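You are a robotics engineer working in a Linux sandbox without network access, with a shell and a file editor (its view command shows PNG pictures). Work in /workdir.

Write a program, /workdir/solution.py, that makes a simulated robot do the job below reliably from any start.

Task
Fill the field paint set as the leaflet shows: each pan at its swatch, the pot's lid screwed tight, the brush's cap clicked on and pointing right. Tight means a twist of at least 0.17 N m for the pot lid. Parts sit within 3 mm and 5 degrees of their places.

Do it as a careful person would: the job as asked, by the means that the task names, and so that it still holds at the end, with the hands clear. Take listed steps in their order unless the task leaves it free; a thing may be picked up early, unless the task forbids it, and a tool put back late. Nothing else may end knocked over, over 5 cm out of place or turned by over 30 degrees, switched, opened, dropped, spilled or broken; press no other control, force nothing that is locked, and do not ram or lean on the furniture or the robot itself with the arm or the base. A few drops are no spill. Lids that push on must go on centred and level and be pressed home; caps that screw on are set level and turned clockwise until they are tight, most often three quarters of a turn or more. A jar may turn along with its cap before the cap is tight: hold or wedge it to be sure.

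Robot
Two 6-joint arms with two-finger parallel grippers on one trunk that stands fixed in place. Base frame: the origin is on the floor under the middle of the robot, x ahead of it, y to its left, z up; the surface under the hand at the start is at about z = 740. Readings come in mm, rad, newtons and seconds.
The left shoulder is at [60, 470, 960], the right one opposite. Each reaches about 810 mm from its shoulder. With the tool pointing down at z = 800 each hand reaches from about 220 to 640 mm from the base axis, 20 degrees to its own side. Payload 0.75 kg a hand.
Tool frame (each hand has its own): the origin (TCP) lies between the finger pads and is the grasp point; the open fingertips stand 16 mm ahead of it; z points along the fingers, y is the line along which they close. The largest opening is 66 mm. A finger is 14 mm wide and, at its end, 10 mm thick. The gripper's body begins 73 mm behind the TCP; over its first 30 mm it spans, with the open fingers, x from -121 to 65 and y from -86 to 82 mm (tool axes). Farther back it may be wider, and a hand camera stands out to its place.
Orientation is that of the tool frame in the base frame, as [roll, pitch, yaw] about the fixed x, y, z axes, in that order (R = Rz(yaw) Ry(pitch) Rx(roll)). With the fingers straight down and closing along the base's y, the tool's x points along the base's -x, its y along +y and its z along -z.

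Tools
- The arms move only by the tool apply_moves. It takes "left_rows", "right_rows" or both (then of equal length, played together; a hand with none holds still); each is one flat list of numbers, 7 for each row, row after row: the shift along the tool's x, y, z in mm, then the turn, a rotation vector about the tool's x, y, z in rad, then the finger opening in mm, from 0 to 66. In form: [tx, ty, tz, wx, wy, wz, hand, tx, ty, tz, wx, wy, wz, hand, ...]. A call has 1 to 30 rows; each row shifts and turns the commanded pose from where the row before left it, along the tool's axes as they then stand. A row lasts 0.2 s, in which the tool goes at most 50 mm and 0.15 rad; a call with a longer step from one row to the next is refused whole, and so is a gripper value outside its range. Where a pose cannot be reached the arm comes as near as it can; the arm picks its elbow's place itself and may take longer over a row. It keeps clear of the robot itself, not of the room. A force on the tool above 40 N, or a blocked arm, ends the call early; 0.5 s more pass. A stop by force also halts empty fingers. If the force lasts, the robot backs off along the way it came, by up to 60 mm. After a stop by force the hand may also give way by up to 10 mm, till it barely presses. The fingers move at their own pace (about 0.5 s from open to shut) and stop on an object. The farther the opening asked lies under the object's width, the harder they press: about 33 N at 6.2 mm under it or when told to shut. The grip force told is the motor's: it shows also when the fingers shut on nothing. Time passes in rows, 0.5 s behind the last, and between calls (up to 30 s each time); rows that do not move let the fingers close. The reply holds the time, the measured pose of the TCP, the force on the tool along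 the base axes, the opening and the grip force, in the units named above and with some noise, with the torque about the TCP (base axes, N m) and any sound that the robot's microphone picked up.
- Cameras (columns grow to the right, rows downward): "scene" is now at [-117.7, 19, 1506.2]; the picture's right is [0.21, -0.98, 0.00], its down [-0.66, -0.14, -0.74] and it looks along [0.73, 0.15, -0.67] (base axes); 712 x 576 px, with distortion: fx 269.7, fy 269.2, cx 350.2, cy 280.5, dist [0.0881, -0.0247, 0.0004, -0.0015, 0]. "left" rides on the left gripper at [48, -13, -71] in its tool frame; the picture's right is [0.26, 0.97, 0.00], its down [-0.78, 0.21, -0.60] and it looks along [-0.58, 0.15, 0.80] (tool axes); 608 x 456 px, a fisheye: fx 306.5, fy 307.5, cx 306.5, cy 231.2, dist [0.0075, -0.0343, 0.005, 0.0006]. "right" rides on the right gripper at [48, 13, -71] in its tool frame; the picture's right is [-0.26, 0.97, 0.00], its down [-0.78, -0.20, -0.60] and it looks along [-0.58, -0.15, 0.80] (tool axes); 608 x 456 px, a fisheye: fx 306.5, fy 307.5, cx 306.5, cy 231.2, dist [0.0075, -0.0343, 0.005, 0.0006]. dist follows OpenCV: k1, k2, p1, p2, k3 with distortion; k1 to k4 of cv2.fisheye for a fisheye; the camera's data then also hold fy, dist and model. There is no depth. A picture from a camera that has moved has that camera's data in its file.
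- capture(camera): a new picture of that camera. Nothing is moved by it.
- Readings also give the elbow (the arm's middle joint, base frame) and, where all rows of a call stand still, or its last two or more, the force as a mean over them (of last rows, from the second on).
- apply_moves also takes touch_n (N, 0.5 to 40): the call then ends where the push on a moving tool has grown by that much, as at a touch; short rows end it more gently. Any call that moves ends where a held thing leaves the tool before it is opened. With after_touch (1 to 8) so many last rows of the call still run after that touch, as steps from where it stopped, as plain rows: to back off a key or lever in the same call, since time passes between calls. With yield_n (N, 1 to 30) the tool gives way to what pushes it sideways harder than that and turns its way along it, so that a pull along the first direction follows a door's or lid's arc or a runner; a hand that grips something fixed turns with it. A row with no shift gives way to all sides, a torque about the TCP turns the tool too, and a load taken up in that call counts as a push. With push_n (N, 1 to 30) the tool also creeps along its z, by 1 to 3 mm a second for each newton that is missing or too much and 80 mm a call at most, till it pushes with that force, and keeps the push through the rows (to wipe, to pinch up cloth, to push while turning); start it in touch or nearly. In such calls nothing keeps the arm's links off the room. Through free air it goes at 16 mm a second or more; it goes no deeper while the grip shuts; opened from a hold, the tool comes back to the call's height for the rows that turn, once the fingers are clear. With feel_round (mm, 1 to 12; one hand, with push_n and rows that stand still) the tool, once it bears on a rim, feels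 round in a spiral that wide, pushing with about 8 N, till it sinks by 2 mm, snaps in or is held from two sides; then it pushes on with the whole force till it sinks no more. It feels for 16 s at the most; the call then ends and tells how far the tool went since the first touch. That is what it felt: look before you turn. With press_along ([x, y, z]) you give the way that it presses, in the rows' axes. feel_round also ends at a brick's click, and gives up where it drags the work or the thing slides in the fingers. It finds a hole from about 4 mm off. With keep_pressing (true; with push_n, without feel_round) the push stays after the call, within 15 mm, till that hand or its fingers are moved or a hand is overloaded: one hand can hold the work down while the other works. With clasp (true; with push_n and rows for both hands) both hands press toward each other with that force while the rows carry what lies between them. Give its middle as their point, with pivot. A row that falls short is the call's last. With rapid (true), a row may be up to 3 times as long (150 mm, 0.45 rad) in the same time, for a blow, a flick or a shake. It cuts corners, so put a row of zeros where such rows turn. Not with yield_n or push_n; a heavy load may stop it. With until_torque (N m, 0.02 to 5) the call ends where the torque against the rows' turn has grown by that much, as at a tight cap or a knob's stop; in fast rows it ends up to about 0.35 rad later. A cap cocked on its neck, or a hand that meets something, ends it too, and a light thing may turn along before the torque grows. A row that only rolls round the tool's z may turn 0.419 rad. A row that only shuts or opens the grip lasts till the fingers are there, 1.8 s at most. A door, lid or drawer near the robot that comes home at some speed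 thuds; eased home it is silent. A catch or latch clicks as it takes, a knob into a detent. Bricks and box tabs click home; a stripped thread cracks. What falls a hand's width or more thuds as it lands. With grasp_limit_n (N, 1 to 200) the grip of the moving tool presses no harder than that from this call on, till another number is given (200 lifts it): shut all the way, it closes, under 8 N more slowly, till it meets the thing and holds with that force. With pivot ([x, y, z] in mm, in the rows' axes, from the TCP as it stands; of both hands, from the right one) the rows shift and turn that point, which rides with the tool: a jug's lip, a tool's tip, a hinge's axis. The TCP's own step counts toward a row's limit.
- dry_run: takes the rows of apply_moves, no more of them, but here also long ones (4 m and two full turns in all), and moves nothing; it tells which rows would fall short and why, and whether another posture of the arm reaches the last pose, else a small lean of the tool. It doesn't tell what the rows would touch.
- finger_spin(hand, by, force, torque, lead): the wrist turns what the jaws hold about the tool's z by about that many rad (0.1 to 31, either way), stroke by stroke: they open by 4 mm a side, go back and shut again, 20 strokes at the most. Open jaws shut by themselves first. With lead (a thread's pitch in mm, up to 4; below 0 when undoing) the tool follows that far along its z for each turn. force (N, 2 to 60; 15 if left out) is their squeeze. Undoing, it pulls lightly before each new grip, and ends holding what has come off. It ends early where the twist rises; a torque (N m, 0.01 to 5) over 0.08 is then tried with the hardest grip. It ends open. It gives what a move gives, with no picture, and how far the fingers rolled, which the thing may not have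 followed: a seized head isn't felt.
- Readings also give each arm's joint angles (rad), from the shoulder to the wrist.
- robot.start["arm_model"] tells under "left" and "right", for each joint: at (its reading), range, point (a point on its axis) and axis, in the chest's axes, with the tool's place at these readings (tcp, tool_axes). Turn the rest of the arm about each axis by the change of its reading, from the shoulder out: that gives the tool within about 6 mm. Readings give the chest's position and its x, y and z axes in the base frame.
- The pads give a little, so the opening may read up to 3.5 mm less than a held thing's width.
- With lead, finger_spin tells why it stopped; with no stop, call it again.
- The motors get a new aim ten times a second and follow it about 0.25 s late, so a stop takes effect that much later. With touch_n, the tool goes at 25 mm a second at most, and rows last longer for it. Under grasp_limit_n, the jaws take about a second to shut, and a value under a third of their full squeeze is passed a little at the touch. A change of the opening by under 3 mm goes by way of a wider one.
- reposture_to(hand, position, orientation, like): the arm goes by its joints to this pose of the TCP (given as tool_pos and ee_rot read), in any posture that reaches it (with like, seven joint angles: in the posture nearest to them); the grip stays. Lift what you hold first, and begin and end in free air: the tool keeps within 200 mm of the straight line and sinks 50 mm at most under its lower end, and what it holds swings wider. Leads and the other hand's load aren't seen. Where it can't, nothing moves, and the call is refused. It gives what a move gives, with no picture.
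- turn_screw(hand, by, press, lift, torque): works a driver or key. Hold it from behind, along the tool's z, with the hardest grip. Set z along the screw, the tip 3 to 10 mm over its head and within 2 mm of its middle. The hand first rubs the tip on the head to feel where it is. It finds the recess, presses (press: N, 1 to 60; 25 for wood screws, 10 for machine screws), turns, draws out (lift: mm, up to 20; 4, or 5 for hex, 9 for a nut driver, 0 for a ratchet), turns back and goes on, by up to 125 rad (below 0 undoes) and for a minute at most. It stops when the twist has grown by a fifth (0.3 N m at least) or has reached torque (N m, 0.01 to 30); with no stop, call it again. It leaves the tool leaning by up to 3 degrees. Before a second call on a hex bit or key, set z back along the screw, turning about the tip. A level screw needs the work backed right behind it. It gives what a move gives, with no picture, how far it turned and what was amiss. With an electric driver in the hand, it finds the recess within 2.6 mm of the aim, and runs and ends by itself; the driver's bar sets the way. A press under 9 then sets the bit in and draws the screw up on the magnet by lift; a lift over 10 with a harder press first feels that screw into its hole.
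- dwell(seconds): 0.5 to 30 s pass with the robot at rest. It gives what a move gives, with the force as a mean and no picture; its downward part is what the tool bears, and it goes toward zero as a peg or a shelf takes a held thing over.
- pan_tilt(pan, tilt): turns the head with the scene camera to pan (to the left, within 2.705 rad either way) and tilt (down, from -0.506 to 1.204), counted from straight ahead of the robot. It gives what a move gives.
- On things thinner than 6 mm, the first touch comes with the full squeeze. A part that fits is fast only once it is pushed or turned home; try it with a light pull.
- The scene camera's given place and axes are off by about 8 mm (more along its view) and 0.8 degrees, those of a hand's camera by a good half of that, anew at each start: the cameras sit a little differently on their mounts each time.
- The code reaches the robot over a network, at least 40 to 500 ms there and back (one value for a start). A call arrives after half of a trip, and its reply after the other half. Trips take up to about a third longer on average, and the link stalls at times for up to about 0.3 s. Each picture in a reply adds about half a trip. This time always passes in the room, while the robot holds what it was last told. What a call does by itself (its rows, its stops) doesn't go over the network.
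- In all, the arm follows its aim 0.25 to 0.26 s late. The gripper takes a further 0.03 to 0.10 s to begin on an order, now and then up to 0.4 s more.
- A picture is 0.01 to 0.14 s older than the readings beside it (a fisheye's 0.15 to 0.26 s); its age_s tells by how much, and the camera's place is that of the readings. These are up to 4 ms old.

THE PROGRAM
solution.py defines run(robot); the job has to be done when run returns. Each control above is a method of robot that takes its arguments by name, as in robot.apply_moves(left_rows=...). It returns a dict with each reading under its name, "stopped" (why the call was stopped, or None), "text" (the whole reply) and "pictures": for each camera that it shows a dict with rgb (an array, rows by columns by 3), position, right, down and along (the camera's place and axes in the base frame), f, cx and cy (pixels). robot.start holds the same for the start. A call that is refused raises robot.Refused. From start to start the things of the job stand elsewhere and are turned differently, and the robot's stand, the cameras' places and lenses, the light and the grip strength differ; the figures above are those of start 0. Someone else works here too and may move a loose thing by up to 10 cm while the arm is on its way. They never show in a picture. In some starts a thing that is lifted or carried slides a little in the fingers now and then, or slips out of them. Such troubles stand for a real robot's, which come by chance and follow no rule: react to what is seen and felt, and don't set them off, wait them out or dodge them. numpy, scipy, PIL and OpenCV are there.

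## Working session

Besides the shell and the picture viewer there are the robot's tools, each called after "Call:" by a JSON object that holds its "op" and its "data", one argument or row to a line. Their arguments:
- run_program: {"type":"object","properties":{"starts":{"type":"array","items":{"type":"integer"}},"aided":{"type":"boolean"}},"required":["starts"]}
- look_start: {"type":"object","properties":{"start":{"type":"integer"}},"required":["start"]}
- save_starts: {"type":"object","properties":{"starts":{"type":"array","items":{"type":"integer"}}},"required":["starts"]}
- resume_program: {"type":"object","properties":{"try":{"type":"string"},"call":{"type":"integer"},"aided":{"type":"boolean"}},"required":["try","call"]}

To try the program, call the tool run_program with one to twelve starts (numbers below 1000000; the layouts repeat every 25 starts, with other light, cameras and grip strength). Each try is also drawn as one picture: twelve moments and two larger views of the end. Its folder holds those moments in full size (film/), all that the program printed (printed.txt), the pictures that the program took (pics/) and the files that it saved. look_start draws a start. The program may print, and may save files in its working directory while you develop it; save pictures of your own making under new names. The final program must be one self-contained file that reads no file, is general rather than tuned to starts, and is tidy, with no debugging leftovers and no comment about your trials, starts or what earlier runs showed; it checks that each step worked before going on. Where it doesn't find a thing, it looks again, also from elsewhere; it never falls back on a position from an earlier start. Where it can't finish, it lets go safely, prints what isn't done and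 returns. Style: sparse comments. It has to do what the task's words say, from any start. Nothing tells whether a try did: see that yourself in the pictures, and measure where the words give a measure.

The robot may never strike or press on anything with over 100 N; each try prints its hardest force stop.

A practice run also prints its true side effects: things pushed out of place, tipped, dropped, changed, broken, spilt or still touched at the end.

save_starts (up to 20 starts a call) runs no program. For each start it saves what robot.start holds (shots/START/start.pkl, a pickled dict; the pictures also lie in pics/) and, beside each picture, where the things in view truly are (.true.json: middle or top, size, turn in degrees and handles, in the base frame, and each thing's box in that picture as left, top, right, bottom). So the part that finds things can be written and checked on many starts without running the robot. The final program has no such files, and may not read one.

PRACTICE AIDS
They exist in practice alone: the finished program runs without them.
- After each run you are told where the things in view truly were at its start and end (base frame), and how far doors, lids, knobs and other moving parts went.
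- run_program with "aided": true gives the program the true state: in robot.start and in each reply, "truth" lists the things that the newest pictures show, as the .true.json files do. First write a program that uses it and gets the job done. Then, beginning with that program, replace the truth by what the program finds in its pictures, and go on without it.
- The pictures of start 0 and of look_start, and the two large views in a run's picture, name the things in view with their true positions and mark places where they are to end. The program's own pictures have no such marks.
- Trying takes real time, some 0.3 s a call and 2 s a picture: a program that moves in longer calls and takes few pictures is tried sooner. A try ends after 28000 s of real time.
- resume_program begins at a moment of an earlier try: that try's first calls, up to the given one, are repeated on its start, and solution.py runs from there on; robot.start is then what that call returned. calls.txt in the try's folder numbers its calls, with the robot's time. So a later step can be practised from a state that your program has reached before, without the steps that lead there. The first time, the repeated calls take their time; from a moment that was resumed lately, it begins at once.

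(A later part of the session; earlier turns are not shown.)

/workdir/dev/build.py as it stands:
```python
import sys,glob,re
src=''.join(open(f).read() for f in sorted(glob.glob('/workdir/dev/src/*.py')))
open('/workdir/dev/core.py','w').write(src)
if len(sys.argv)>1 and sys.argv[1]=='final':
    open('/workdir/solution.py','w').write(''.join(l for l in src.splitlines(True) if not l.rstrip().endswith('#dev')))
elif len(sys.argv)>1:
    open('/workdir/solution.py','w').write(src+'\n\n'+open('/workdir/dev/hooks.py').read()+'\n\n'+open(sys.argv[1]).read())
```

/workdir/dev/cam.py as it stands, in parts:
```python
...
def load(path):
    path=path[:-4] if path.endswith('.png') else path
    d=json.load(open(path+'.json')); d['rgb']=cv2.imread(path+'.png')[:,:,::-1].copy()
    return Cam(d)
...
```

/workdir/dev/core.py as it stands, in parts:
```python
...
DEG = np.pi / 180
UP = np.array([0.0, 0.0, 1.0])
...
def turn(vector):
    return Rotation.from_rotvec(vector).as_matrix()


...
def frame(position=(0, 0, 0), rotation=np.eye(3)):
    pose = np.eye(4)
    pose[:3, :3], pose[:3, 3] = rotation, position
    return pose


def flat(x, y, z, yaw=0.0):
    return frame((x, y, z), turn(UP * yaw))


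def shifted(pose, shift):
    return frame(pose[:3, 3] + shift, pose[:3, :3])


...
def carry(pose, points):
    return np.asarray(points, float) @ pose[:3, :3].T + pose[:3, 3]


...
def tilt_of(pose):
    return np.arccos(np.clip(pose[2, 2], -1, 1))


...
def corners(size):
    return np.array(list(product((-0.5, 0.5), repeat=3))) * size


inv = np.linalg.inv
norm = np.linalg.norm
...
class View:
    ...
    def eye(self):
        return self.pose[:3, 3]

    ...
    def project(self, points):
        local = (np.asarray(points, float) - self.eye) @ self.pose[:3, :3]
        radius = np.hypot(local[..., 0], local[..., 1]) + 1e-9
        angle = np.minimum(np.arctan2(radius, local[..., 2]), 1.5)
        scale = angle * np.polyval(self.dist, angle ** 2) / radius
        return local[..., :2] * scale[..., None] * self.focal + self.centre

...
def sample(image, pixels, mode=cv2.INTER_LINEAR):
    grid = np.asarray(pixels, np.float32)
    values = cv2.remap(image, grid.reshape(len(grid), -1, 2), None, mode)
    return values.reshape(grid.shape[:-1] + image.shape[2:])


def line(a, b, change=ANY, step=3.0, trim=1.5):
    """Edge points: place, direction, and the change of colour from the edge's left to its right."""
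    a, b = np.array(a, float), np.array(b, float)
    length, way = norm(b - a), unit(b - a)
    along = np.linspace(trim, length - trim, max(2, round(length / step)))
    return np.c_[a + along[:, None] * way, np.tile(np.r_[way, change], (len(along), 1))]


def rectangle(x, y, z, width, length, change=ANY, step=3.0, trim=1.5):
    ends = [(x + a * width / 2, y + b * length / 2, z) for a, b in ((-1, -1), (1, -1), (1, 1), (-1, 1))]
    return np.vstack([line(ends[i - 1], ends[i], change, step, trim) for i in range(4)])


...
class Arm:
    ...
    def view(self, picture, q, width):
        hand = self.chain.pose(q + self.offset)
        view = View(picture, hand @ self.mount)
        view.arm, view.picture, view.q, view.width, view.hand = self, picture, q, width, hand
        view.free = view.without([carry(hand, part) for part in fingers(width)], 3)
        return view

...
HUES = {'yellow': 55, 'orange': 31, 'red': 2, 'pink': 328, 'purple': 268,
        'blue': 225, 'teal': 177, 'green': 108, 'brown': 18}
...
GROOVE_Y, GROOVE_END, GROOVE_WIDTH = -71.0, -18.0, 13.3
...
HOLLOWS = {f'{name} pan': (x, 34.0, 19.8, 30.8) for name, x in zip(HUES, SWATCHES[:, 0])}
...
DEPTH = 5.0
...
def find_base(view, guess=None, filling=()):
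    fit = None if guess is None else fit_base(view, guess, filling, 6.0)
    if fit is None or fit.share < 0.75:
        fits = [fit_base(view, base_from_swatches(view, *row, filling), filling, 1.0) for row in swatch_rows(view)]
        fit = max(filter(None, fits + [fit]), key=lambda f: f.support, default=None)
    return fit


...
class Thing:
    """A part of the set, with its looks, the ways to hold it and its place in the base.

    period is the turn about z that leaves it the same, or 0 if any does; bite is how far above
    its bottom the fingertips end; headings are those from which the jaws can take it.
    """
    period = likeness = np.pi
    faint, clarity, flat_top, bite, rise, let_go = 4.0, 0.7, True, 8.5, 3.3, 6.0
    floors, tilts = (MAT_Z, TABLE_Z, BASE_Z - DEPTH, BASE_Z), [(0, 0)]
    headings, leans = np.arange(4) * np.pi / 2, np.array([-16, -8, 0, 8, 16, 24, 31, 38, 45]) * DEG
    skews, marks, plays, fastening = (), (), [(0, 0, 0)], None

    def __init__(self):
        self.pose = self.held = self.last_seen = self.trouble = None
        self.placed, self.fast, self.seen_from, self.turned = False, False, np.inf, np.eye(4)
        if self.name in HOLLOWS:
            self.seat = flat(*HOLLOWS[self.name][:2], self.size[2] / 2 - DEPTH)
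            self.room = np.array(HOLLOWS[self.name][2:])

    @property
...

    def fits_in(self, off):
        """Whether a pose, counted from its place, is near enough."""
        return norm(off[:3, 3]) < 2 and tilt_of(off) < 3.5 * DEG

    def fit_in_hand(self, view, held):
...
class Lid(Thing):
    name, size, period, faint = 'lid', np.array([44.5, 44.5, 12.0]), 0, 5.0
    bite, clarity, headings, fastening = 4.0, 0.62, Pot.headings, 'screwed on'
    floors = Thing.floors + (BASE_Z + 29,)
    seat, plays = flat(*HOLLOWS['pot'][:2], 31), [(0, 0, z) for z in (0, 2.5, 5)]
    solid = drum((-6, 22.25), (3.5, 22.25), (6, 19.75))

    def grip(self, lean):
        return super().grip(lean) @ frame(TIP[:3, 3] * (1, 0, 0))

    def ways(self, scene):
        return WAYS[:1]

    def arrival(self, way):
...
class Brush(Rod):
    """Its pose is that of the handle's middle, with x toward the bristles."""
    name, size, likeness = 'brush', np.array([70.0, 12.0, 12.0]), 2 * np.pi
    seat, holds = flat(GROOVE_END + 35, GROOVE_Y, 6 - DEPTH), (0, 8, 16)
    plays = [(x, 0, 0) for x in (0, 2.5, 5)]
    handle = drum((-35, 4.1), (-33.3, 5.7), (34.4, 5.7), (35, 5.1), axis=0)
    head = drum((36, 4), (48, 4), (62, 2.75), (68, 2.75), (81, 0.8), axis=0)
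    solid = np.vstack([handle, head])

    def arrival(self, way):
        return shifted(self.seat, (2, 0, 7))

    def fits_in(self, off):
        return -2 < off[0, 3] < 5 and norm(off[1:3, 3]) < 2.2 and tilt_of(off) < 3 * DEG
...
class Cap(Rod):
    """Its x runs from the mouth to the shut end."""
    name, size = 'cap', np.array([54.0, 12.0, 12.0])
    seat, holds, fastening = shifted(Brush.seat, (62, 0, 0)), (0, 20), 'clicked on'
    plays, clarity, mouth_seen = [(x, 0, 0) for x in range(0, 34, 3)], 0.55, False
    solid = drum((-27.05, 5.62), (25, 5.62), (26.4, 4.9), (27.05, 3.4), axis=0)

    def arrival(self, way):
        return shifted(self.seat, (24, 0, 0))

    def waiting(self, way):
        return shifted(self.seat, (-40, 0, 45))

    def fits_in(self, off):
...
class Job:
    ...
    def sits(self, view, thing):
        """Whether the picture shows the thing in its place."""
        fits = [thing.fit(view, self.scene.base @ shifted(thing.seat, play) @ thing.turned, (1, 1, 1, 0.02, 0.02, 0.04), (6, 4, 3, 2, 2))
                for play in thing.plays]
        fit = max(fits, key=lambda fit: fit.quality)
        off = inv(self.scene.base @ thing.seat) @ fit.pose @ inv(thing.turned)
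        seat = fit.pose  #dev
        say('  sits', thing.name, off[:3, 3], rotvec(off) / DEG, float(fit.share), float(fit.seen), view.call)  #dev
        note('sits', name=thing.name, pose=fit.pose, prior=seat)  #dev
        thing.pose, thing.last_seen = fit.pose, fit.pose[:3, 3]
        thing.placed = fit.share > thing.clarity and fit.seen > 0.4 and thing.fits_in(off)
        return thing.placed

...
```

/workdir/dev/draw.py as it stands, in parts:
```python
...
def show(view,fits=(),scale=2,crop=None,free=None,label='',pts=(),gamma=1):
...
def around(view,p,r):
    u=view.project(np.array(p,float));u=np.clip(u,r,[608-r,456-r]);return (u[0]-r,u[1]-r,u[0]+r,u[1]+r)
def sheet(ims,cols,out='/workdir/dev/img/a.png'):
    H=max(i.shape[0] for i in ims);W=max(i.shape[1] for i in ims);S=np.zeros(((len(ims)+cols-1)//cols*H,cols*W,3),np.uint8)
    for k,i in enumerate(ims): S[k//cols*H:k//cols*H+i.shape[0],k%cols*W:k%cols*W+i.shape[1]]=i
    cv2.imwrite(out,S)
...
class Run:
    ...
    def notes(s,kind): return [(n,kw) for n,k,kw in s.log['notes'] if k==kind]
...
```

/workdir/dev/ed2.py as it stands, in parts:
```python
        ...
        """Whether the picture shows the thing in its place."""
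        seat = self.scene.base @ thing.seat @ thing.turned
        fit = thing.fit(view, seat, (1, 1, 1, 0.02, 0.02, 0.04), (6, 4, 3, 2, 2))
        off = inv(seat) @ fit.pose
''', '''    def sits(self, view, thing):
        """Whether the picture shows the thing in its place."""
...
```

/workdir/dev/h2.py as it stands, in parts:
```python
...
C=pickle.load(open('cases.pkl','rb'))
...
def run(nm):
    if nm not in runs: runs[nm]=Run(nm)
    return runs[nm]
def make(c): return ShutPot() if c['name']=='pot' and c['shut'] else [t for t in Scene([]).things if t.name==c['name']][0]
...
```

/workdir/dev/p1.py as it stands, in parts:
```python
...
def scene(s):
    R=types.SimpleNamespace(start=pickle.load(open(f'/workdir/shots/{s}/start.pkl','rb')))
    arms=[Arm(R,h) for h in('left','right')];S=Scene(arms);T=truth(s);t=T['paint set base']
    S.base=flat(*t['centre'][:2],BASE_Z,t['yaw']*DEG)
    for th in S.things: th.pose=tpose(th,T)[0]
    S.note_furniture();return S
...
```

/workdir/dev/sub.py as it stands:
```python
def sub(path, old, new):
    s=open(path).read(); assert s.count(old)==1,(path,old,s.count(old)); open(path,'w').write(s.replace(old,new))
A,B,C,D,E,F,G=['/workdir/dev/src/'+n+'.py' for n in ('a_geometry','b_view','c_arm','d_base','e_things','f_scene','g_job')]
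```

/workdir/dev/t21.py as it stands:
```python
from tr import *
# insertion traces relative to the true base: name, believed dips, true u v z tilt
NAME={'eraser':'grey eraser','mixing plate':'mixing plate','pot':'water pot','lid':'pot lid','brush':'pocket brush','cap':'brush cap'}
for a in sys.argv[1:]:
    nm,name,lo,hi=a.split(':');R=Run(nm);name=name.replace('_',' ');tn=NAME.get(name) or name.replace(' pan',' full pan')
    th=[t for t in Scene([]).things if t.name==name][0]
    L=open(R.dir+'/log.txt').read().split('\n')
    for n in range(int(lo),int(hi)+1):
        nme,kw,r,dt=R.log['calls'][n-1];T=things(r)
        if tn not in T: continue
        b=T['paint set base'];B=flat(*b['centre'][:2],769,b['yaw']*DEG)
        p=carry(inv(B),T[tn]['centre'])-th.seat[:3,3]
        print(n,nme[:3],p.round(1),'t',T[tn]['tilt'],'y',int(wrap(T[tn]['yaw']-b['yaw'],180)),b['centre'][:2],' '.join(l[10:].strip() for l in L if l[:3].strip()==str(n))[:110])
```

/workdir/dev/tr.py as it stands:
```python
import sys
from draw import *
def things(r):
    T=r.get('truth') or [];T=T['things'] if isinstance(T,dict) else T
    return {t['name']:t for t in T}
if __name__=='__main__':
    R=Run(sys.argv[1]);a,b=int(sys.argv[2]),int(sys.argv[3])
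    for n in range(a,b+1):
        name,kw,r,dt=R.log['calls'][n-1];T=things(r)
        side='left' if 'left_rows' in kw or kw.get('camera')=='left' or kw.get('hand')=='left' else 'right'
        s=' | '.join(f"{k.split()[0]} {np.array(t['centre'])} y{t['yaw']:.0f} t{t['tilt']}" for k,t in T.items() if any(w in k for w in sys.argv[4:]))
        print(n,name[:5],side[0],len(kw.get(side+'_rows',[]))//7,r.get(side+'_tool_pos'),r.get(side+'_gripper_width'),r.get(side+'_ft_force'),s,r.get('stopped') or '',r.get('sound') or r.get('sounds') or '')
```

```bash
cd /workdir/dev; export OMP_NUM_THREADS=1 OPENBLAS_NUM_THREADS=1; cat h2.py | head -30; cat > e3.py <<'E'
from sub import *
sub(E,"""    skews, marks, plays, fastening = (), (), [(0, 0, 0)], None
""","""    skews, marks, fastening = (), (), None
    leeway = 0.7, 0.7, 0.7, 0.015, 0.015, 0.03
""")
sub(E,"""    def fits_in(self, off):
        \"\"\"Whether a pose, counted from its place, is near enough.\"\"\"
        return norm(off[:3, 3]) < 2 and tilt_of(off) < 3.5 * DEG
""","""    def outcomes(self):
        \"\"\"The poses it may have come to rest in, counted from its place: in it, or with one side on the rim.\"\"\"
        yield np.eye(4)
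        for way in np.vstack([np.eye(3)[:2], -np.eye(3)[:2]]):
            length = self.size @ abs(way)
            low = -way * length / 2 - UP * self.size[2] / 2
            rotation = turn(np.cross(way, UP) * np.arcsin(DEPTH / (length - 1.5)))
            yield frame(low + 2 * way - rotation @ low, rotation)

    def fits_in(self, off):
        \"\"\"Whether a pose, counted from its place, is near enough.\"\"\"
        rise = np.ptp(carry(off, corners(self.size * (1, 1, 0)))[:, 2])
        return norm(off[:3, 3]) < 2.5 and rise < 2.7
""")
sub(E,"""    seat, plays = flat(*HOLLOWS['pot'][:2], 31), [(0, 0, z) for z in (0, 2.5, 5)]
""","""    seat, leeway = flat(*HOLLOWS['pot'][:2], 31), (1, 1, 1, 0.02, 0.02, 0.04)
""")
sub(E,"""    def fits_in(self, off):
        return -2 < off[2, 3] < 7.5""","""    def outcomes(self):
        return [frame(UP * height) for height in (0, 2.5, 5)]

    def fits_in(self, off):
        return -2 < off[2, 3] < 7.5""")
sub(E,"""    plays = [(x, 0, 0) for x in (0, 2.5, 5)]
""","")
sub(E,"""    def fits_in(self, off):
        return -2 < off[0, 3] < 5 and""","""    def outcomes(self):
        return [frame((x, 0, 0)) for x in (-1.5, 1, 3.5, 6)]

    def fits_in(self, off):
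        return -3.5 < off[0, 3] < 7 and""")
sub(E,"""    plays, clarity, mouth_seen = [(x, 0, 0) for x in range(0, 34, 3)], 0.55, False
""","""    clarity, mouth_seen = 0.5, False
""")
sub(E,"""    def fits_in(self, off):
        return -3 < off[0, 3] < 34 and norm(off[1:3, 3]) < 3 and tilt_of(off) < 5 * DEG
""","""    def outcomes(self):
        return [frame((x, 0, 0)) for x in np.arange(-1.5, 35, 3)]

    def fits_in(self, off):
        return -4 < off[0, 3] < 36 and norm(off[1:3, 3]) < 3 and tilt_of(off) < 6 * DEG
""")
sub(E,"""    let_go = 4.0
""","""    let_go, leeway = 4.0, (2, 0.4, 0.25, 0.02, 0.02, 0.02)
""")
sub(G,"""        fits = [thing.fit(view, self.scene.base @ shifted(thing.seat, play) @ thing.turned, (1, 1, 1, 0.02, 0.02, 0.04), (6, 4, 3, 2, 2))
                for play in thing.plays]
        fit = max(fits, key=lambda fit: fit.quality)
        off = inv(self.scene.base @ thing.seat) @ fit.pose @ inv(thing.turned)
        seat = fit.pose  #dev
""","""        seat = self.scene.base @ thing.seat
        fit = max((thing.fit(view, seat @ outcome, thing.leeway, (5, 4, 3, 2, 2)) for outcome in thing.outcomes()), key=lambda fit: fit.quality)
        off = inv(seat) @ fit.pose
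""")
E
python e3.py; python build.py; cat > h7.py <<'E'
from h2 import *
import sys
from collections import defaultdict
alpha=float(sys.argv[1]);faint=float(sys.argv[2])
G=defaultdict(list)
for c in C['sits']:
    if c['base'] is None or (len(sys.argv)>3 and sys.argv[3] not in c['name']): continue
    v=run(c['run']).view(c['n']);th=make(c);th.held=None
    if 'pan' in c['name'] and alpha and th.colour!='brown':
        lack=1.1-cv2.cvtColor(np.float32([[(HUES[th.colour],0.85,0.85)]]),cv2.COLOR_HSV2RGB)[0,0]
        th.marks=rectangle(0,0,6.5,17.05,28.05,lack/lack.sum()-alpha/3,step=1.5);th.faint=faint
    seat=c['base']@th.seat
    fs=[th.fit(v,seat@o,th.leeway,(5,4,3,2,2)) for o in th.outcomes()]
    oks=[bool(th.fits_in(inv(seat)@f.pose)) for f in fs]
    f=max(fs,key=lambda f:f.quality);off=inv(seat)@f.pose
    margin=max([g.quality for g,o in zip(fs,oks) if o],default=0)-max([g.quality for g,o in zip(fs,oks) if not o],default=0)
    b=c['tbase'];t=c['true']
    tp=carry(inv(flat(*b['centre'][:2],769,b['yaw']*DEG)),t['centre'])-th.seat[:3,3] if b else np.zeros(3)
    if c['name']=='brush': tp[0]-=23
    good=t['tilt']<=2 and tp[2]<1.3 and norm(tp[:2])<3 if c['name'] not in('lid','brush','cap') else True
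    d=norm(v.eye-seat[:3,3])
    ok=f.share>th.clarity and f.seen>.4 and th.fits_in(off)
    key=c['name'].split()[-1]+('2' if isinstance(th,ShutPot) else '')
    G[key,good,d<175].append((margin,f.share,norm(off[:3,3])))
    if ok!=good or not good or c['name']=='cap': print('OK ' if ok==good else 'XX ',c['run'][:3]+c['run'][9:],c['n'],c['name'],'d%d m%.2f sh%.2f seen%.2f'%(d,margin,f.share,f.seen),off[:3,3].round(1),'t%.1f'%(tilt_of(off)/DEG),'true',tp.round(1),t['tilt'])
for k in sorted(G): v=np.array(G[k]);print(k,len(v),'min',v.min(0),'med',np.median(v,0),'max',v.max(0))
E
(timeout 550 python h7.py 0 12 > o1.txt & timeout 550 python h7.py 0.75 5 pan > o2.txt; wait); cat o1.txt; echo; cat o2.txt
```

```text
from tr import *
from collections import defaultdict
C=pickle.load(open('cases.pkl','rb'))
runs={}
def run(nm):
    if nm not in runs: runs[nm]=Run(nm)
    return runs[nm]
def make(c): return ShutPot() if c['name']=='pot' and c['shut'] else [t for t in Scene([]).things if t.name==c['name']][0]
def episodes(sel=lambda n:'pan' in n):
    eps=[];last=None
    for c in C['held']:
        if not sel(c['name']): continue
        R=run(c['run']);c['view']=v=R.view(c['n']);c['h0']=inv(v.hand)@c['prior'];c['h1']=inv(v.hand)@c['pose']
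        if last is None or last['run']!=c['run'] or norm(last['h1'][:3,3]-c['h0'][:3,3])>1e-3: eps.append([])
        eps[-1].append(c);last=c
    return [e for e in eps if any(c['base'] is not None and c['tbase'] for c in e)]
def err(c,held):
    pose=c['view'].hand@held;p=pose[:3,3] if c['name']!='brush' else carry(pose,(23,0,0))
    e=(p-c['base'][:3,3])-(np.array(c['true']['centre'])-c['tbase']['centre']-UP*9)
    ray=unit(p-c['view'].eye);side=c['view'].hand[:3,1];side=unit(side-ray*(side@ray))
    return np.array([e@ray,e@side,e@np.cross(ray,side),norm(e[:2])])
def evaluate(eps,f,label,verbose=False):
    E=[];S=[]
    for ep in eps:
        th=make(ep[0]);th.held=ep[0]['h0']
        for c in ep:
            r=f(th,c['view'],th.held,c);th.held,share=r
            if c['base'] is not None and c['tbase']:
                E.append(err(c,th.held));S.append(share)
                if verbose and norm(E[-1][:3])>verbose: print('   ',c['run'],c['n'],c['name'],E[-1],'%.2f'%share,'lean %.0f'%(slant(inv(th.held))/DEG))
OK  0210 187 cap d136 m0.58 sh0.71 seen1.00 [24.7  0.   0. ] t1.4 true [24.2  0.   0. ] 90
OK  0210 193 cap d160 m0.46 sh0.56 seen1.00 [24.5  0.4  0.1] t0.7 true [24.2  0.   0. ] 90
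XX  0214 168 brush d126 m-0.07 sh0.89 seen0.93 [1.4 0.4 0.3] t3.4 true [ 4.1 -0.3  0. ] 90
OK  0214 355 cap d146 m0.79 sh0.94 seen1.00 [26.3 -0.7 -0. ] t0.3 true [25.4 -0.6  0. ] 90
OK  0214 361 cap d168 m0.72 sh0.89 seen1.00 [25.6 -0.8 -0. ] t1.1 true [25.4 -0.6  0. ] 90
OK  0214 371 cap d153 m0.74 sh0.90 seen1.00 [-1.1 -1.   0.1] t3.2 true [-1.7 -1.1  0. ] 90
XX  0220 1 cap d133 m0.12 sh0.18 seen1.00 [13.4 -0.2  0.3] t2.6 true [ 73.3  29.5 -13. ] 90
OK  0230 63 yellow pan d130 m-0.19 sh1.00 seen1.00 [ 0.1 -2.5  1.4] t11.1 true [-0.4 -2.4  2.5] 11
OK  0230 323 mixing plate d133 m-0.86 sh1.00 seen1.00 [0.8 0.4 2.4] t3.6 true [0.7 0.9 2. ] 3
OK  0230 341 mixing plate d136 m-0.92 sh1.00 seen1.00 [-0.3 -0.5  2.5] t6.2 true [ 0.3 -1.1  2. ] 6
OK  0230 359 mixing plate d134 m-0.84 sh0.98 seen1.00 [0.5 0.  2.6] t3.6 true [ 0.2 -0.1  2. ] 3
OK  0230 562 cap d111 m0.83 sh0.92 seen1.00 [25.   0.6  0.2] t0.4 true [24.2  0.   0. ] 90
OK  0230 567 cap d161 m0.14 sh0.67 seen1.00 [24.8  0.7  0. ] t0.7 true [24.1  1.   0. ] 90
OK  0230 576 cap d145 m0.41 sh0.65 seen1.00 [-0.9  0.7  0.3] t1.7 true [-0.9  1.3  0. ] 90
XX  0230 584 yellow pan d223 m-0.30 sh0.78 seen1.00 [ 1.9 -0.5  1.6] t15.5 true [ 0.4  0.7 -0.5] 0
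XX  0230 584 orange pan d218 m-0.17 sh0.82 seen1.00 [ 2.2 -0.6  1.8] t15.6 true [ 0.4  0.3 -0.5] 0
XX  0230 584 red pan d215 m-0.08 sh0.68 seen1.00 [ 0.1 -1.6  2.2] t8.8 true [ 0.5  0.9 -0.5] 0
XX  0230 584 pink pan d215 m-0.21 sh0.78 seen1.00 [-1.5 -0.2  1.9] t16.8 true [ 0.5  0.5 -0.5] 0
XX  0230 584 purple pan d217 m-0.25 sh0.83 seen1.00 [-1.5 -0.7  1.8] t15.9 true [ 0.6  0.1 -0.5] 0
XX  0230 584 blue pan d222 m-0.20 sh0.80 seen1.00 [-1.6 -0.4  1.8] t15.4 true [ 0.6  0.7 -0.5] 0
XX  0230 584 teal pan d229 m-0.16 sh0.78 seen1.00 [-1.8 -0.4  1.6] t15.1 true [ 0.7  0.3 -0.5] 0
XX  0230 584 green pan d237 m-0.13 sh0.65 seen1.00 [-0.4 -2.   1.8] t9.1 true [ 0.8 -0.  -0.5] 0
XX  0230 584 brown pan d248 m-0.08 sh0.66 seen0.93 [-0.3 -1.8  1.9] t9.1 true [ 0.9 -0.4 -0.5] 0
XX  0230 584 pot d216 m-0.01 sh1.00 seen0.48 [-0.2  1.3  2.3] t6.3 true [-0.8 -0.8  0. ] 0
XX  0230 587 yellow pan d232 m-0.07 sh0.57 seen1.00 [-0.5 -2.2  2.4] t9.6 true [ 0.4  0.7 -0.5] 0
XX  0230 587 red pan d206 m0.02 sh0.85 seen1.00 [-0.   0.4 -0.8] t1.7 true [ 0.5  0.9 -0.5] 0
XX  0230 590 yellow pan d210 m-0.33 sh0.83 seen1.00 [ 2.  -0.3  1.7] t16.5 true [ 0.4  0.7 -0.5] 0
XX  0230 593 yellow pan d210 m-0.13 sh0.55 seen1.00 [-0.1 -1.9  2.4] t9.3 true [ 0.4  0.7 -0.5] 0
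XX  0230 601 yellow pan d210 m-0.13 sh0.77 seen1.00 [ 2.  -0.4  1.1] t17.2 true [ 0.4  0.7 -0.5] 0
OK  02313 56 yellow pan d116 m-0.33 sh1.00 seen1.00 [-0.3  0.4  2.5] t10.3 true [-1.   1.   2.5] 10
OK  02313 370 cap d139 m0.12 sh0.68 seen1.00 [24.7 -0.   0. ] t0.6 true [25.  1.  0.] 90
OK  02313 404 cap d136 m0.67 sh0.75 seen1.00 [27.5  0.7  0.1] t0.6 true [27.  1.  0.] 90
OK  02313 410 cap d164 m0.62 sh0.72 seen1.00 [27.9  1.  -0. ] t0.6 true [27.  1.  0.] 90
OK  02313 417 cap d150 m0.55 sh0.57 seen1.00 [ 3.8 -0.7 -0. ] t2.0 true [ 4. -0.  0.] 90
OK  02313 424 cap d163 m0.60 sh0.74 seen1.00 [ 4.  -1.1  0.1] t1.6 true [ 4. -0.  0.] 90
OK  02316 321 brown pan d128 m-0.39 sh1.00 seen1.00 [0.  0.  1.4] t19.9 true [-1.   0.   2.5] 19
OK  0233 174 teal pan d122 m0.06 sh0.78 seen1.00 [-0.6 -1.4  1.8] t2.3 true [-3.5 -3.3  4.5] 0
OK  0238 128 pink pan d127 m-0.20 sh1.00 seen1.00 [0.5 1.1 2.5] t10.0 true [0.  1.  2.5] 10
OK  0238 259 eraser d134 m-0.33 sh1.00 seen1.00 [0.1 0.5 2.5] t12.9 true [-0.  1.  2.] 12
OK  0238 459 cap d145 m0.64 sh0.74 seen1.00 [25.6 -0.7 -0.2] t0.9 true [25. -1.  0.] 90
XX  0238 463 yellow pan d255 m-0.30 sh0.80 seen1.00 [ 1.7 -0.4  1.2] t17.0 true [ 0.  -1.  -0.5] 0
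XX  0238 463 orange pan d242 m-0.00 sh0.70 seen1.00 [ 0.8 -1.5  1.8] t9.1 true [ 0.   0.  -0.5] 0
XX  0238 463 teal pan d210 m-0.02 sh0.87 seen1.00 [ 1.6 -0.4  2.2] t16.1 true [ 0.   0.  -0.5] 0
('brush', True, np.False_) 2 min [0.83 0.9  1.51] med [0.9  0.95 2.22] max [0.96 1.   2.93]
('brush', True, np.True_) 9 min [-0.07  0.78  1.51] med [0.72 0.85 2.45] max [0.81 0.95 5.04]
('cap', True, np.True_) 15 min [0.12 0.18 1.16] med [ 0.6   0.72 24.72] max [ 0.83  0.94 27.94]
('eraser', False, np.True_) 1 min [-0.33  1.    2.57] med [-0.33  1.    2.57] max [-0.33  1.    2.57]
('eraser', np.True_, np.False_) 2 min [0.04 0.8  0.51] med [0.05 0.81 0.67] max [0.05 0.82 0.84]
('eraser', np.True_, np.True_) 5 min [0.05 0.79 0.54] med [0.17 0.97 0.68] max [0.21 1.   0.83]
('lid', True, np.True_) 24 min [0.68 0.76 0.39] med [0.75 0.88 3.53] max [0.88 0.96 5.22]
('pan', False, np.True_) 5 min [-0.39  0.78  1.42] med [-0.2   1.    2.53] max [0.06 1.   2.89]
('pan', np.True_, np.False_) 24 min [-0.33  0.55  0.63] med [-0.08  0.81  2.45] max [0.2  1.   3.32]
('pan', np.True_, np.True_) 52 min [0.1  0.98 0.24] med [0.29 1.   0.67] max [0.43 1.   1.36]
('plate', False, np.True_) 3 min [-0.92  0.98  2.57] med [-0.86  1.    2.61] max [-0.84  1.    2.62]
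('plate', np.True_, np.False_) 2 min [0.02 0.92 0.29] med [0.02 0.95 0.33] max [0.02 0.98 0.38]
('plate', np.True_, np.True_) 5 min [0.06 0.95 0.3 ] med [0.84 0.99 0.53] max [0.91 1.   0.67]
('pot', np.True_, np.True_) 6 min [0.1  0.94 0.64] med [0.77 0.97 0.84] max [0.87 1.   0.98]
('pot2', np.True_, np.False_) 2 min [-0.01  0.92  0.64] med [0.09 0.96 1.65] max [0.19 1.   2.66]
('pot2', np.True_, np.True_) 9 min [0.01 0.87 0.26] med [0.09 0.96 0.42] max [0.12 0.97 1.88]

OK  0230 63 yellow pan d130 m-0.20 sh0.98 seen1.00 [ 0.1 -2.2  0.6] t11.7 true [-0.4 -2.4  2.5] 11
XX  0230 584 yellow pan d223 m-0.27 sh0.78 seen1.00 [ 1.9 -0.6  1.6] t15.4 true [ 0.4  0.7 -0.5] 0
XX  0230 584 orange pan d218 m-0.20 sh0.82 seen1.00 [ 2.2 -0.7  1.7] t15.6 true [ 0.4  0.3 -0.5] 0
XX  0230 584 red pan d215 m-0.24 sh0.82 seen1.00 [ 2.3 -0.3  1.6] t16.7 true [ 0.5  0.9 -0.5] 0
XX  0230 584 pink pan d215 m-0.21 sh0.83 seen1.00 [-1.5 -0.2  1.9] t16.7 true [ 0.5  0.5 -0.5] 0
XX  0230 584 purple pan d217 m-0.25 sh0.82 seen1.00 [-1.5 -0.7  1.8] t16.0 true [ 0.6  0.1 -0.5] 0
XX  0230 584 blue pan d222 m-0.19 sh0.82 seen1.00 [-1.7 -0.4  1.8] t15.3 true [ 0.6  0.7 -0.5] 0
XX  0230 584 teal pan d229 m-0.16 sh0.77 seen1.00 [-1.7 -0.5  1.6] t15.1 true [ 0.7  0.3 -0.5] 0
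XX  0230 584 green pan d237 m-0.12 sh0.65 seen1.00 [-0.4 -2.   1.8] t9.1 true [ 0.8 -0.  -0.5] 0
XX  0230 584 brown pan d248 m-0.08 sh0.66 seen0.93 [-0.3 -1.8  1.9] t9.1 true [ 0.9 -0.4 -0.5] 0
XX  0230 587 yellow pan d232 m-0.23 sh0.78 seen1.00 [-1.4 -0.5  3.3] t15.4 true [ 0.4  0.7 -0.5] 0
XX  0230 587 red pan d206 m0.02 sh0.87 seen1.00 [-0.   0.4 -0.8] t1.7 true [ 0.5  0.9 -0.5] 0
XX  0230 590 yellow pan d210 m-0.36 sh0.80 seen1.00 [ 2.  -0.4  1.7] t16.5 true [ 0.4  0.7 -0.5] 0
XX  0230 593 yellow pan d210 m-0.07 sh0.50 seen1.00 [ 0.8 -1.6  1.5] t9.5 true [ 0.4  0.7 -0.5] 0
XX  0230 601 yellow pan d210 m-0.08 sh0.72 seen1.00 [-1.8 -1.2  3.8] t16.9 true [ 0.4  0.7 -0.5] 0
OK  02313 56 yellow pan d116 m-0.28 sh1.00 seen1.00 [-0.1  0.7  2. ] t10.0 true [-1.   1.   2.5] 10
OK  02316 321 brown pan d128 m-0.39 sh1.00 seen1.00 [0.  0.  1.4] t19.9 true [-1.   0.   2.5] 19
OK  0233 174 teal pan d122 m0.08 sh0.82 seen1.00 [-0.6 -1.5  1.8] t2.2 true [-3.5 -3.3  4.5] 0
OK  0238 128 pink pan d127 m-0.18 sh1.00 seen1.00 [0.4 1.1 2.2] t10.1 true [0.  1.  2.5] 10
XX  0238 463 yellow pan d255 m-0.22 sh0.83 seen1.00 [ 1.5 -0.5  1.2] t16.9 true [ 0.  -1.  -0.5] 0
XX  0238 463 teal pan d210 m-0.06 sh0.87 seen1.00 [ 1.6 -0.4  2.1] t16.2 true [ 0.   0.  -0.5] 0
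('pan', False, np.True_) 5 min [-0.39  0.82  1.42] med [-0.2   1.    2.27] max [0.08 1.   2.48]
('pan', np.True_, np.False_) 24 min [-0.36  0.5   0.57] med [-0.08  0.82  2.41] max [0.2  1.   4.35]
('pan', np.True_, np.True_) 52 min [0.1  1.   0.26] med [0.31 1.   0.88] max [0.43 1.   1.61]
```

```bash
cd /workdir/runs; for r in 023_start13 021_start4 021_start0; do echo $r; grep "push\|slid\|entry\|hold \|sits cap\|STOPPED.*force\|TROUBLE.*cap" $r/log.txt | cut -c1-230 | head -19; done
```

```text
023_start13
365 1528s     entry [ 0.86  0.71 -0.24] [ 0.  -0.2  5.1] base [339.0, -59.0, 760.0] y-90 t0 | brush [269.0, -103.0, 770.0] y-180 t90 | cap [270.0, -192.0, 770.0] y-180 t90
366 1537s     slid [ 2.44  0.77 -1.13] [-2.6 -6.3  5.5] base [339.0, -59.0, 760.0] y-90 t0 | brush [270.0, -97.0, 770.0] y-179 t90 | cap [270.0, -163.0, 770.0] y179 t94
370 1547s   sits cap [16.41  0.44 -5.11] [-0.12 -3.47 -0.35] 0.85 1.00 370
399 1716s     entry [-0.13  0.33  0.46] [0.3 0.4 3.3] base [340.0, -59.0, 760.0] y-90 t0 | brush [269.0, -124.0, 770.0] y-179 t90 | cap [270.0, -191.0, 769.0] y-180 t91
400 1725s     slid [3.18 0.81 0.07] [-2.5 -6.9  6.3] base [340.0, -58.0, 760.0] y-90 t0 | brush [269.0, -109.0, 770.0] y-179 t89 | cap [270.0, -165.0, 770.0] y180 t93
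404 1736s   sits cap [27.59  0.64  0.5 ] [ 0.14 -0.02  0.3 ] 0.75 1.00 404
408 1757s     hold [-97.41 -68.77   0.71] [-4.2  8.1 24.9] base [340.0, -58.0, 760.0] y-90 t0
410 1785s   sits cap [26.22  1.44 -1.91] [0.07 2.03 0.94] 0.82 1.00 410
413 1825s     push 3 [ 9.23 -0.26 -0.9 ] [ -3.5 -15.2  10.9] base [340.0, -58.0, 760.0] y-90 t0 | brush [269.0, -101.0, 770.0] y180 t90 | cap [269.0, -141.0, 770.0] y180 t90 []
414 1837s     push 0 [ 9.13  0.05 -0.99] [ -9.1 -26.2  20.2] base [340.0, -58.0, 760.0] y-90 t0 | brush [269.0, -101.0, 770.0] y180 t90 | cap [269.0, -141.0, 770.0] y180 t90 []
417 1864s   sits cap [ 3.39 -0.87 -0.49] [0.09 2.3  0.84] 0.71 1.00 417
422 1896s     hold [-97.9  -68.33   1.34] [-3.6  9.8 26.7] base [340.0, -58.0, 760.0] y-90 t0
424 1929s   sits cap [ 1.9  -0.83 -1.76] [0.09 2.82 0.95] 0.75 1.00 424
427 1966s     push 3 [11.3  -0.18 -0.41] [ -6.4 -20.4  14.5] base [340.0, -58.0, 760.0] y-90 t0 | brush [269.0, -101.0, 770.0] y180 t90 | cap [269.0, -141.0, 770.0] y180 t90 []
428 1979s     push 0 [11.2  -0.16 -0.37] [ -9.3 -30.7  21.8] base [340.0, -58.0, 760.0] y-90 t0 | brush [269.0, -101.0, 770.0] y180 t90 | cap [269.0, -141.0, 770.0] y180 t90 []
429 1985s STOPPED apply_moves stopped in row 1 (right hand): the force on the tool passed its limit at 40 N (the readings are from after the stop); the commanded pose is now the measured one
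021_start4
215  835s   TROUBLE the fingers did not close on the cap
350 1375s     entry [-0.16 -0.78  1.38] [-3.9  2.7  1.5] base [350.0, -84.0, 760.0] y93 t0 | brush [419.0, -36.0, 770.0] y3 t90 | cap [414.0, 52.0, 770.0] y3 t90
351 1383s     slid [ 2.43 -1.24  1.37] [-4.8  5.7  1.6] base [350.0, -84.0, 760.0] y93 t0 | brush [419.0, -36.0, 770.0] y3 t90 | cap [416.0, 24.0, 770.0] y3 t91
355 1391s   sits cap [25.86 -0.78 -0.77] [-0.12  1.13 -0.08] 0.97 1.00 355
359 1407s     hold [-97.46 -70.03   1.26] [-7.78 -4.12 19.74] base [350.0, -84.0, 760.0] y93 t0
361 1430s   sits cap [23.73 -1.15 -1.97] [-0.14  2.61 -0.05] 0.91 1.00 361
364 1455s     push 3 [ 5.55 -0.63  0.04] [-5.4  7.6  1.9] base [350.0, -84.0, 760.0] y93 t0 | brush [419.0, -40.0, 770.0] y3 t90 | cap [417.0, 0.0, 770.0] y3 t90 []
365 1462s     push 0 [ 4.1  -1.61  0.44] [-5.4 10.2  6.2] base [350.0, -84.0, 760.0] y93 t0 | brush [420.0, -42.0, 770.0] y3 t90 | cap [417.0, -1.0, 770.0] y3 t90 []
366 1470s     push -3 [ 2.96 -2.29  0.64] [-9.1 16.2  5.5] base [350.0, -84.0, 760.0] y93 t0 | brush [420.0, -42.0, 770.0] y3 t90 | cap [417.0, -2.0, 770.0] y3 t90 []
367 1477s     push -6 [ 2.62 -3.67  0.48] [-11.4  19.6   8.8] base [351.0, -84.0, 760.0] y93 t0 | brush [421.0, -43.0, 770.0] y3 t90 | cap [419.0, -2.0, 770.0] y3 t90 []
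368 1486s     push -9 [ 1.92 -6.01  0.72] [-11.4  24.5  11.2] base [352.0, -84.0, 760.0] y93 t0 | brush [422.0, -43.0, 770.0] y3 t90 | cap [420.0, -3.0, 770.0] y3 t90 []
371 1505s   sits cap [ 6.24 -1.09 -0.66] [0.05 0.17 0.39] 0.61 1.00 371
375 1520s   TROUBLE no way was found to bring the cap to its place
021_start0
182  719s     entry [ 0.08 -0.14  1.27] [-1.  -1.1  4.5] base [392.0, 84.0, 760.0] y-94 t0 | brush [318.0, 47.0, 770.0] y175 t90 | cap [311.0, -42.0, 770.0] y-5 t90
183  728s     slid [1.73 0.66 1.15] [-3.3 -5.9  3. ] base [392.0, 84.0, 760.0] y-94 t0 | brush [318.0, 47.0, 770.0] y175 t90 | cap [314.0, -14.0, 770.0] y-5 t90
187  736s   sits cap [25.   -0.03  0.55] [-0.12  0.79  0.37] 0.74 1.00 187
191  753s     hold [-97.6  -68.52  -0.71] [-4.06  5.4  19.52] base [392.0, 84.0, 760.0] y-94 t0
193  775s   sits cap [22.63  0.63 -1.75] [-0.16  2.05 -0.36] 0.67 1.00 193
193  775s   TROUBLE the cap was not seen in the groove
194  781s STOPPED apply_moves stopped in row 1 (left hand): the force on the tool passed its limit at 40 N (the readings are from after the stop); the commanded pose is now the measured one
202  802s   TROUBLE no way was found to bring the cap to its place
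206  812s   TROUBLE no way was found to bring the cap to its place
212  825s   TROUBLE no way was found to bring the cap to its place
```

```bash
cd /workdir/dev; export OMP_NUM_THREADS=1 OPENBLAS_NUM_THREADS=1; cat draw.py | head -60; timeout 100 python t21.py 023_start13:brush:340:424 | awk 'NR%6==1' | cut -c1-100
```

```text
import cv2,numpy as np
from core import *
def show(view,fits=(),scale=2,crop=None,free=None,label='',pts=(),gamma=1):
    im=255*(view.image[:,:,::-1]/255)**gamma
    f=view.free if free is None else free
    im=im.astype(np.uint8).copy()
    x0,y0,x1,y1=crop or (0,0,608,456)
    x0,y0=max(0,int(x0)),max(0,int(y0));x1,y1=min(608,int(x1)),min(456,int(y1))
    im=cv2.resize(im[y0:y1,x0:x1],None,fx=scale,fy=scale,interpolation=cv2.INTER_CUBIC)
    fm=cv2.resize(f[y0:y1,x0:x1],(im.shape[1],im.shape[0]),interpolation=cv2.INTER_NEAREST)
    cv2.drawContours(im,cv2.findContours(fm,cv2.RETR_LIST,cv2.CHAIN_APPROX_NONE)[0],-1,(255,0,255),1)
    def dot(u,c,r=1.5): cv2.circle(im,tuple((((u-[x0,y0]+0.5)*scale-0.5)*8).round().astype(int).tolist()),int(r*8),c,-1,cv2.LINE_AA,3)
    for fit in fits:
        if fit is None or not hasattr(fit,'edges'): continue
        for u,g in zip(view.project(carry(fit.pose,fit.edges[:,:3])),fit.good): dot(u,(0,200,0) if g else (0,0,255),1.2)
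    for p in pts:
        for u in view.project(np.atleast_2d(p)): dot(u,(255,255,0),1.2)
    im=im[::-1,::-1].copy()
    cv2.putText(im,label,(4,14),0,0.5,(0,0,0),3);cv2.putText(im,label,(4,14),0,0.5,(0,255,255),1)
    return im
def around(view,p,r):
    u=view.project(np.array(p,float));u=np.clip(u,r,[608-r,456-r]);return (u[0]-r,u[1]-r,u[0]+r,u[1]+r)
def sheet(ims,cols,out='/workdir/dev/img/a.png'):
    H=max(i.shape[0] for i in ims);W=max(i.shape[1] for i in ims);S=np.zeros(((len(ims)+cols-1)//cols*H,cols*W,3),np.uint8)
    for k,i in enumerate(ims): S[k//cols*H:k//cols*H+i.shape[0],k%cols*W:k%cols*W+i.shape[1]]=i
    cv2.imwrite(out,S)
np.set_printoptions(precision=2,suppress=True,linewidth=170)
import pickle,glob
class Run:
    def __init__(s,name):
        s.dir=sorted(glob.glob(f'/workdir/runs/{name}*'))[0];s.log=pickle.load(open(s.dir+'/log.pkl','rb'));s.start=s.log['start']
        s.arms={h:Arm(s,h) for h in('left','right')}
        s.views={n-(s.log['calls'][n-1][0]!='capture'):kw for n,k,kw in s.log['notes'] if k=='view'}
        F=sorted((f for f in glob.glob(s.dir+'/pics/*.png') if not f.split('/')[-1].startswith('000')),key=lambda f:int(f.split('/')[-1].split('_')[0]))
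        s.files=dict(zip([i+1 for i,c in enumerate(s.log['calls']) if c[0]=='capture'],F))
    def notes(s,kind): return [(n,kw) for n,k,kw in s.log['notes'] if k==kind]
    def view(s,n,final=False):
        kw=s.views[n];a=s.arms[kw['side']];src=[k for k in s.views.values() if k['side']==kw['side']][-1] if final else kw
        a.offset,a.mount=src['offset'],src['mount']
        pic=dict(s.log['calls'][n-1][2]['pictures'][kw['side']]);pic['rgb']=cv2.imread(s.files[n])[:,:,::-1]
        v=a.view(pic,kw['q'],kw['width']);v.hand=v.pose@inv(a.mount);v.call=n;return v
340 app [28.  1.  0.] t 90 y -90 [339.0, -58.0] 
346 cap [27.  1.  0.] t 90 y -90 [339.0, -59.0] held [-0.43 -0.1  -0.11] [ 0.    0.02 -0.02] 0.96 0.
352 app [27.  1.  0.] t 90 y -90 [339.0, -59.0] 
358 app [27.  1.  0.] t 90 y -90 [339.0, -59.0] at grip [ 1.52 -0.18  0.41] -0.83 [-0.8 -0.8  1.3]
364 app [27.  1.  0.] t 90 y -90 [339.0, -59.0] aim [0.57 0.43 1.78] [ 0.02 -0.15 -0.1 ]
370 cap [21.  1.  0.] t 90 y -89 [339.0, -59.0] base [335.59 -54.66 769.05] -89.26 0.31 0.75 433 sit
376 app [21.  1.  0.] t 90 y -89 [339.0, -59.0] 
382 app [21.  1.  0.] t 90 y -89 [339.0, -59.0] 
388 app [21.  1.  0.] t 90 y -89 [339.0, -59.0] 
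394 app [21.  0. 13.] t 77 y -86 [340.0, -59.0] 
400 app [34.  0.  0.] t 89 y -89 [340.0, -58.0] slid [3.18 0.81 0.07] [-2.5 -6.9  6.3] base [340.0, 
406 app [34.  0.  0.] t 90 y -89 [340.0, -58.0] 
412 app [34.  0.  0.] t 90 y -89 [340.0, -58.0] aim [-0.19  0.79  0.32] [-0.12 -0.27  0.04]
418 app [26.  0.  0.] t 90 y -90 [340.0, -58.0] == cap
424 cap [26.  0.  0.] t 90 y -90 [340.0, -58.0] base [337.56 -52.97 768.19] -89.59 0.62 0.75 458 sit
```

```bash
cd /workdir/dev; export OMP_NUM_THREADS=1 OPENBLAS_NUM_THREADS=1; cat > v17.py <<'E'
from tr import *
ims=[]
for a in sys.argv[1:]:
    nm,n=a.split(':');n=int(n);R=Run(nm);v=R.view(n)
    base=next(s for m,s in R.notes('scene') if m>=n)['base']
    pts=[carry(base,rectangle(47.5,GROOVE_Y,0,131,GROOVE_WIDTH,step=8)[:,:3])]
    ims.append(show(v,[],scale=2.2,crop=around(v,carry(base,(25,-71,0)),115),label=a,pts=pts,gamma=0.7))
sheet(ims,3)
E
timeout 100 python v17.py 023_start13:370 023_start13:417 023_start13:424 023_start0:562 023_start0:567 023_start0:576
```

```text
(no output)
```

View /workdir/dev/img/a.png

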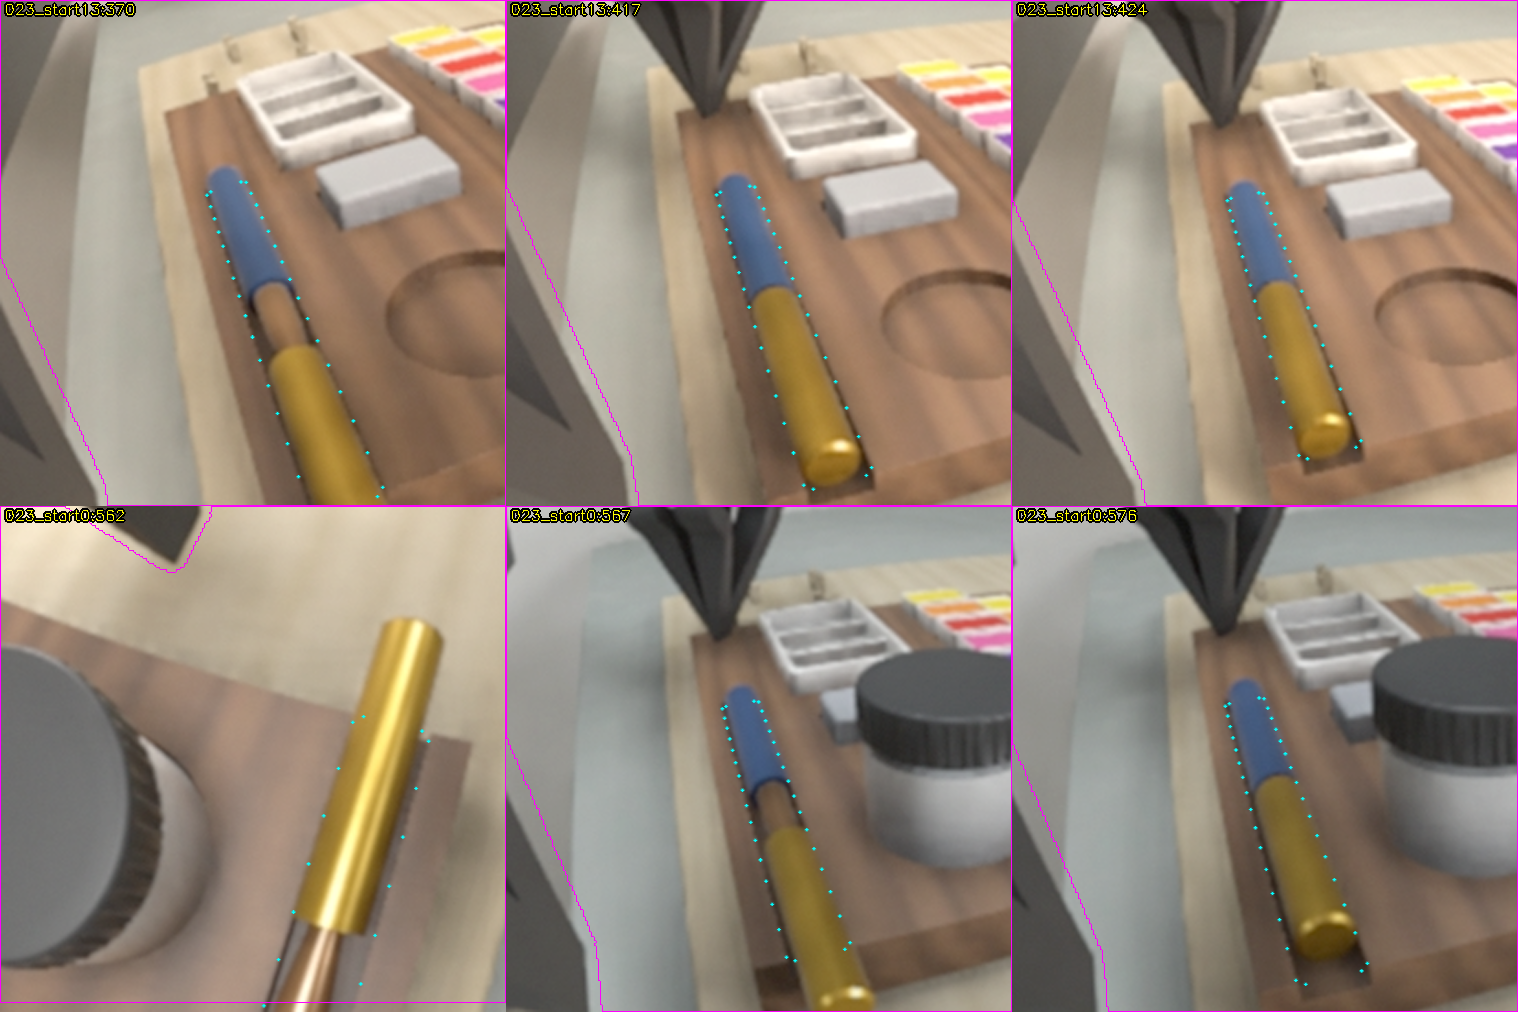

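```bash
cd /workdir/dev; export OMP_NUM_THREADS=1 OPENBLAS_NUM_THREADS=1; cat > v18.py <<'E'
from tr import *
import json,collections
S=collections.defaultdict(set)
for f in glob.glob('../shots/*/pics/*scene*.true.json')+glob.glob('../shots/*/*scene*.true.json'):
    T=json.load(open(f));T=T['things'] if isinstance(T,dict) else T
    for t in T: S[t['name']].add(tuple(t['size']))
for k in S: print(k,S[k])
ims=[]
for nm in ['023_start0','023_start13','023_start3','023_start4','023_start8','023_start16','013_start15','013_start22']:
    R=Run(nm);acc=[]
    for n in sorted(R.views)[:12]:
        if n not in R.files: continue
        v=R.view(n,True);f=find_base(v)
        if not f: continue
        g=np.stack(np.meshgrid(np.arange(-45,116,.25),np.arange(-58,-86,-.25),[0.]),-1)[:,:,0]
        px=v.project(carry(f.pose,g));im=sample(v.image,px);ok=sample(v.free,px,cv2.INTER_NEAREST)
        if ok.mean()>.97: acc.append(im/im.mean()*110)
    if not acc: continue
    im=np.clip((np.mean(acc,0)-110)*2+110,0,255).astype(np.uint8)[:,:,::-1].copy()
    for u in (-23,-18,-13): cv2.line(im,((u+45)*4,0),((u+45)*4,14),(255,255,0),1)
    cv2.putText(im,f'{nm} {len(acc)}',(300,14),0,0.5,(0,255,255),1);ims.append(im)
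sheet(ims,2)
E
timeout 400 python v18.py
```

```text
paint set base {(226.0, 170.0, 18.0)}
yellow full pan {(19.0, 30.0, 13.0)}
orange full pan {(19.0, 30.0, 13.0)}
red full pan {(19.0, 30.0, 13.0)}
pink full pan {(19.0, 30.0, 13.0)}
purple full pan {(19.0, 30.0, 13.0)}
blue full pan {(19.0, 30.0, 13.0)}
teal full pan {(19.0, 30.0, 13.0)}
green full pan {(19.0, 30.0, 13.0)}
brown full pan {(19.0, 30.0, 13.0)}
mixing plate {(85.0, 48.0, 14.0)}
grey eraser {(24.0, 36.0, 14.0)}
water pot {(42.0, 42.0, 40.0)}
pocket brush {(12.0, 12.0, 116.0)}
pot lid {(44.0, 44.0, 12.0)}
brush cap {(12.0, 12.0, 54.0)}
```

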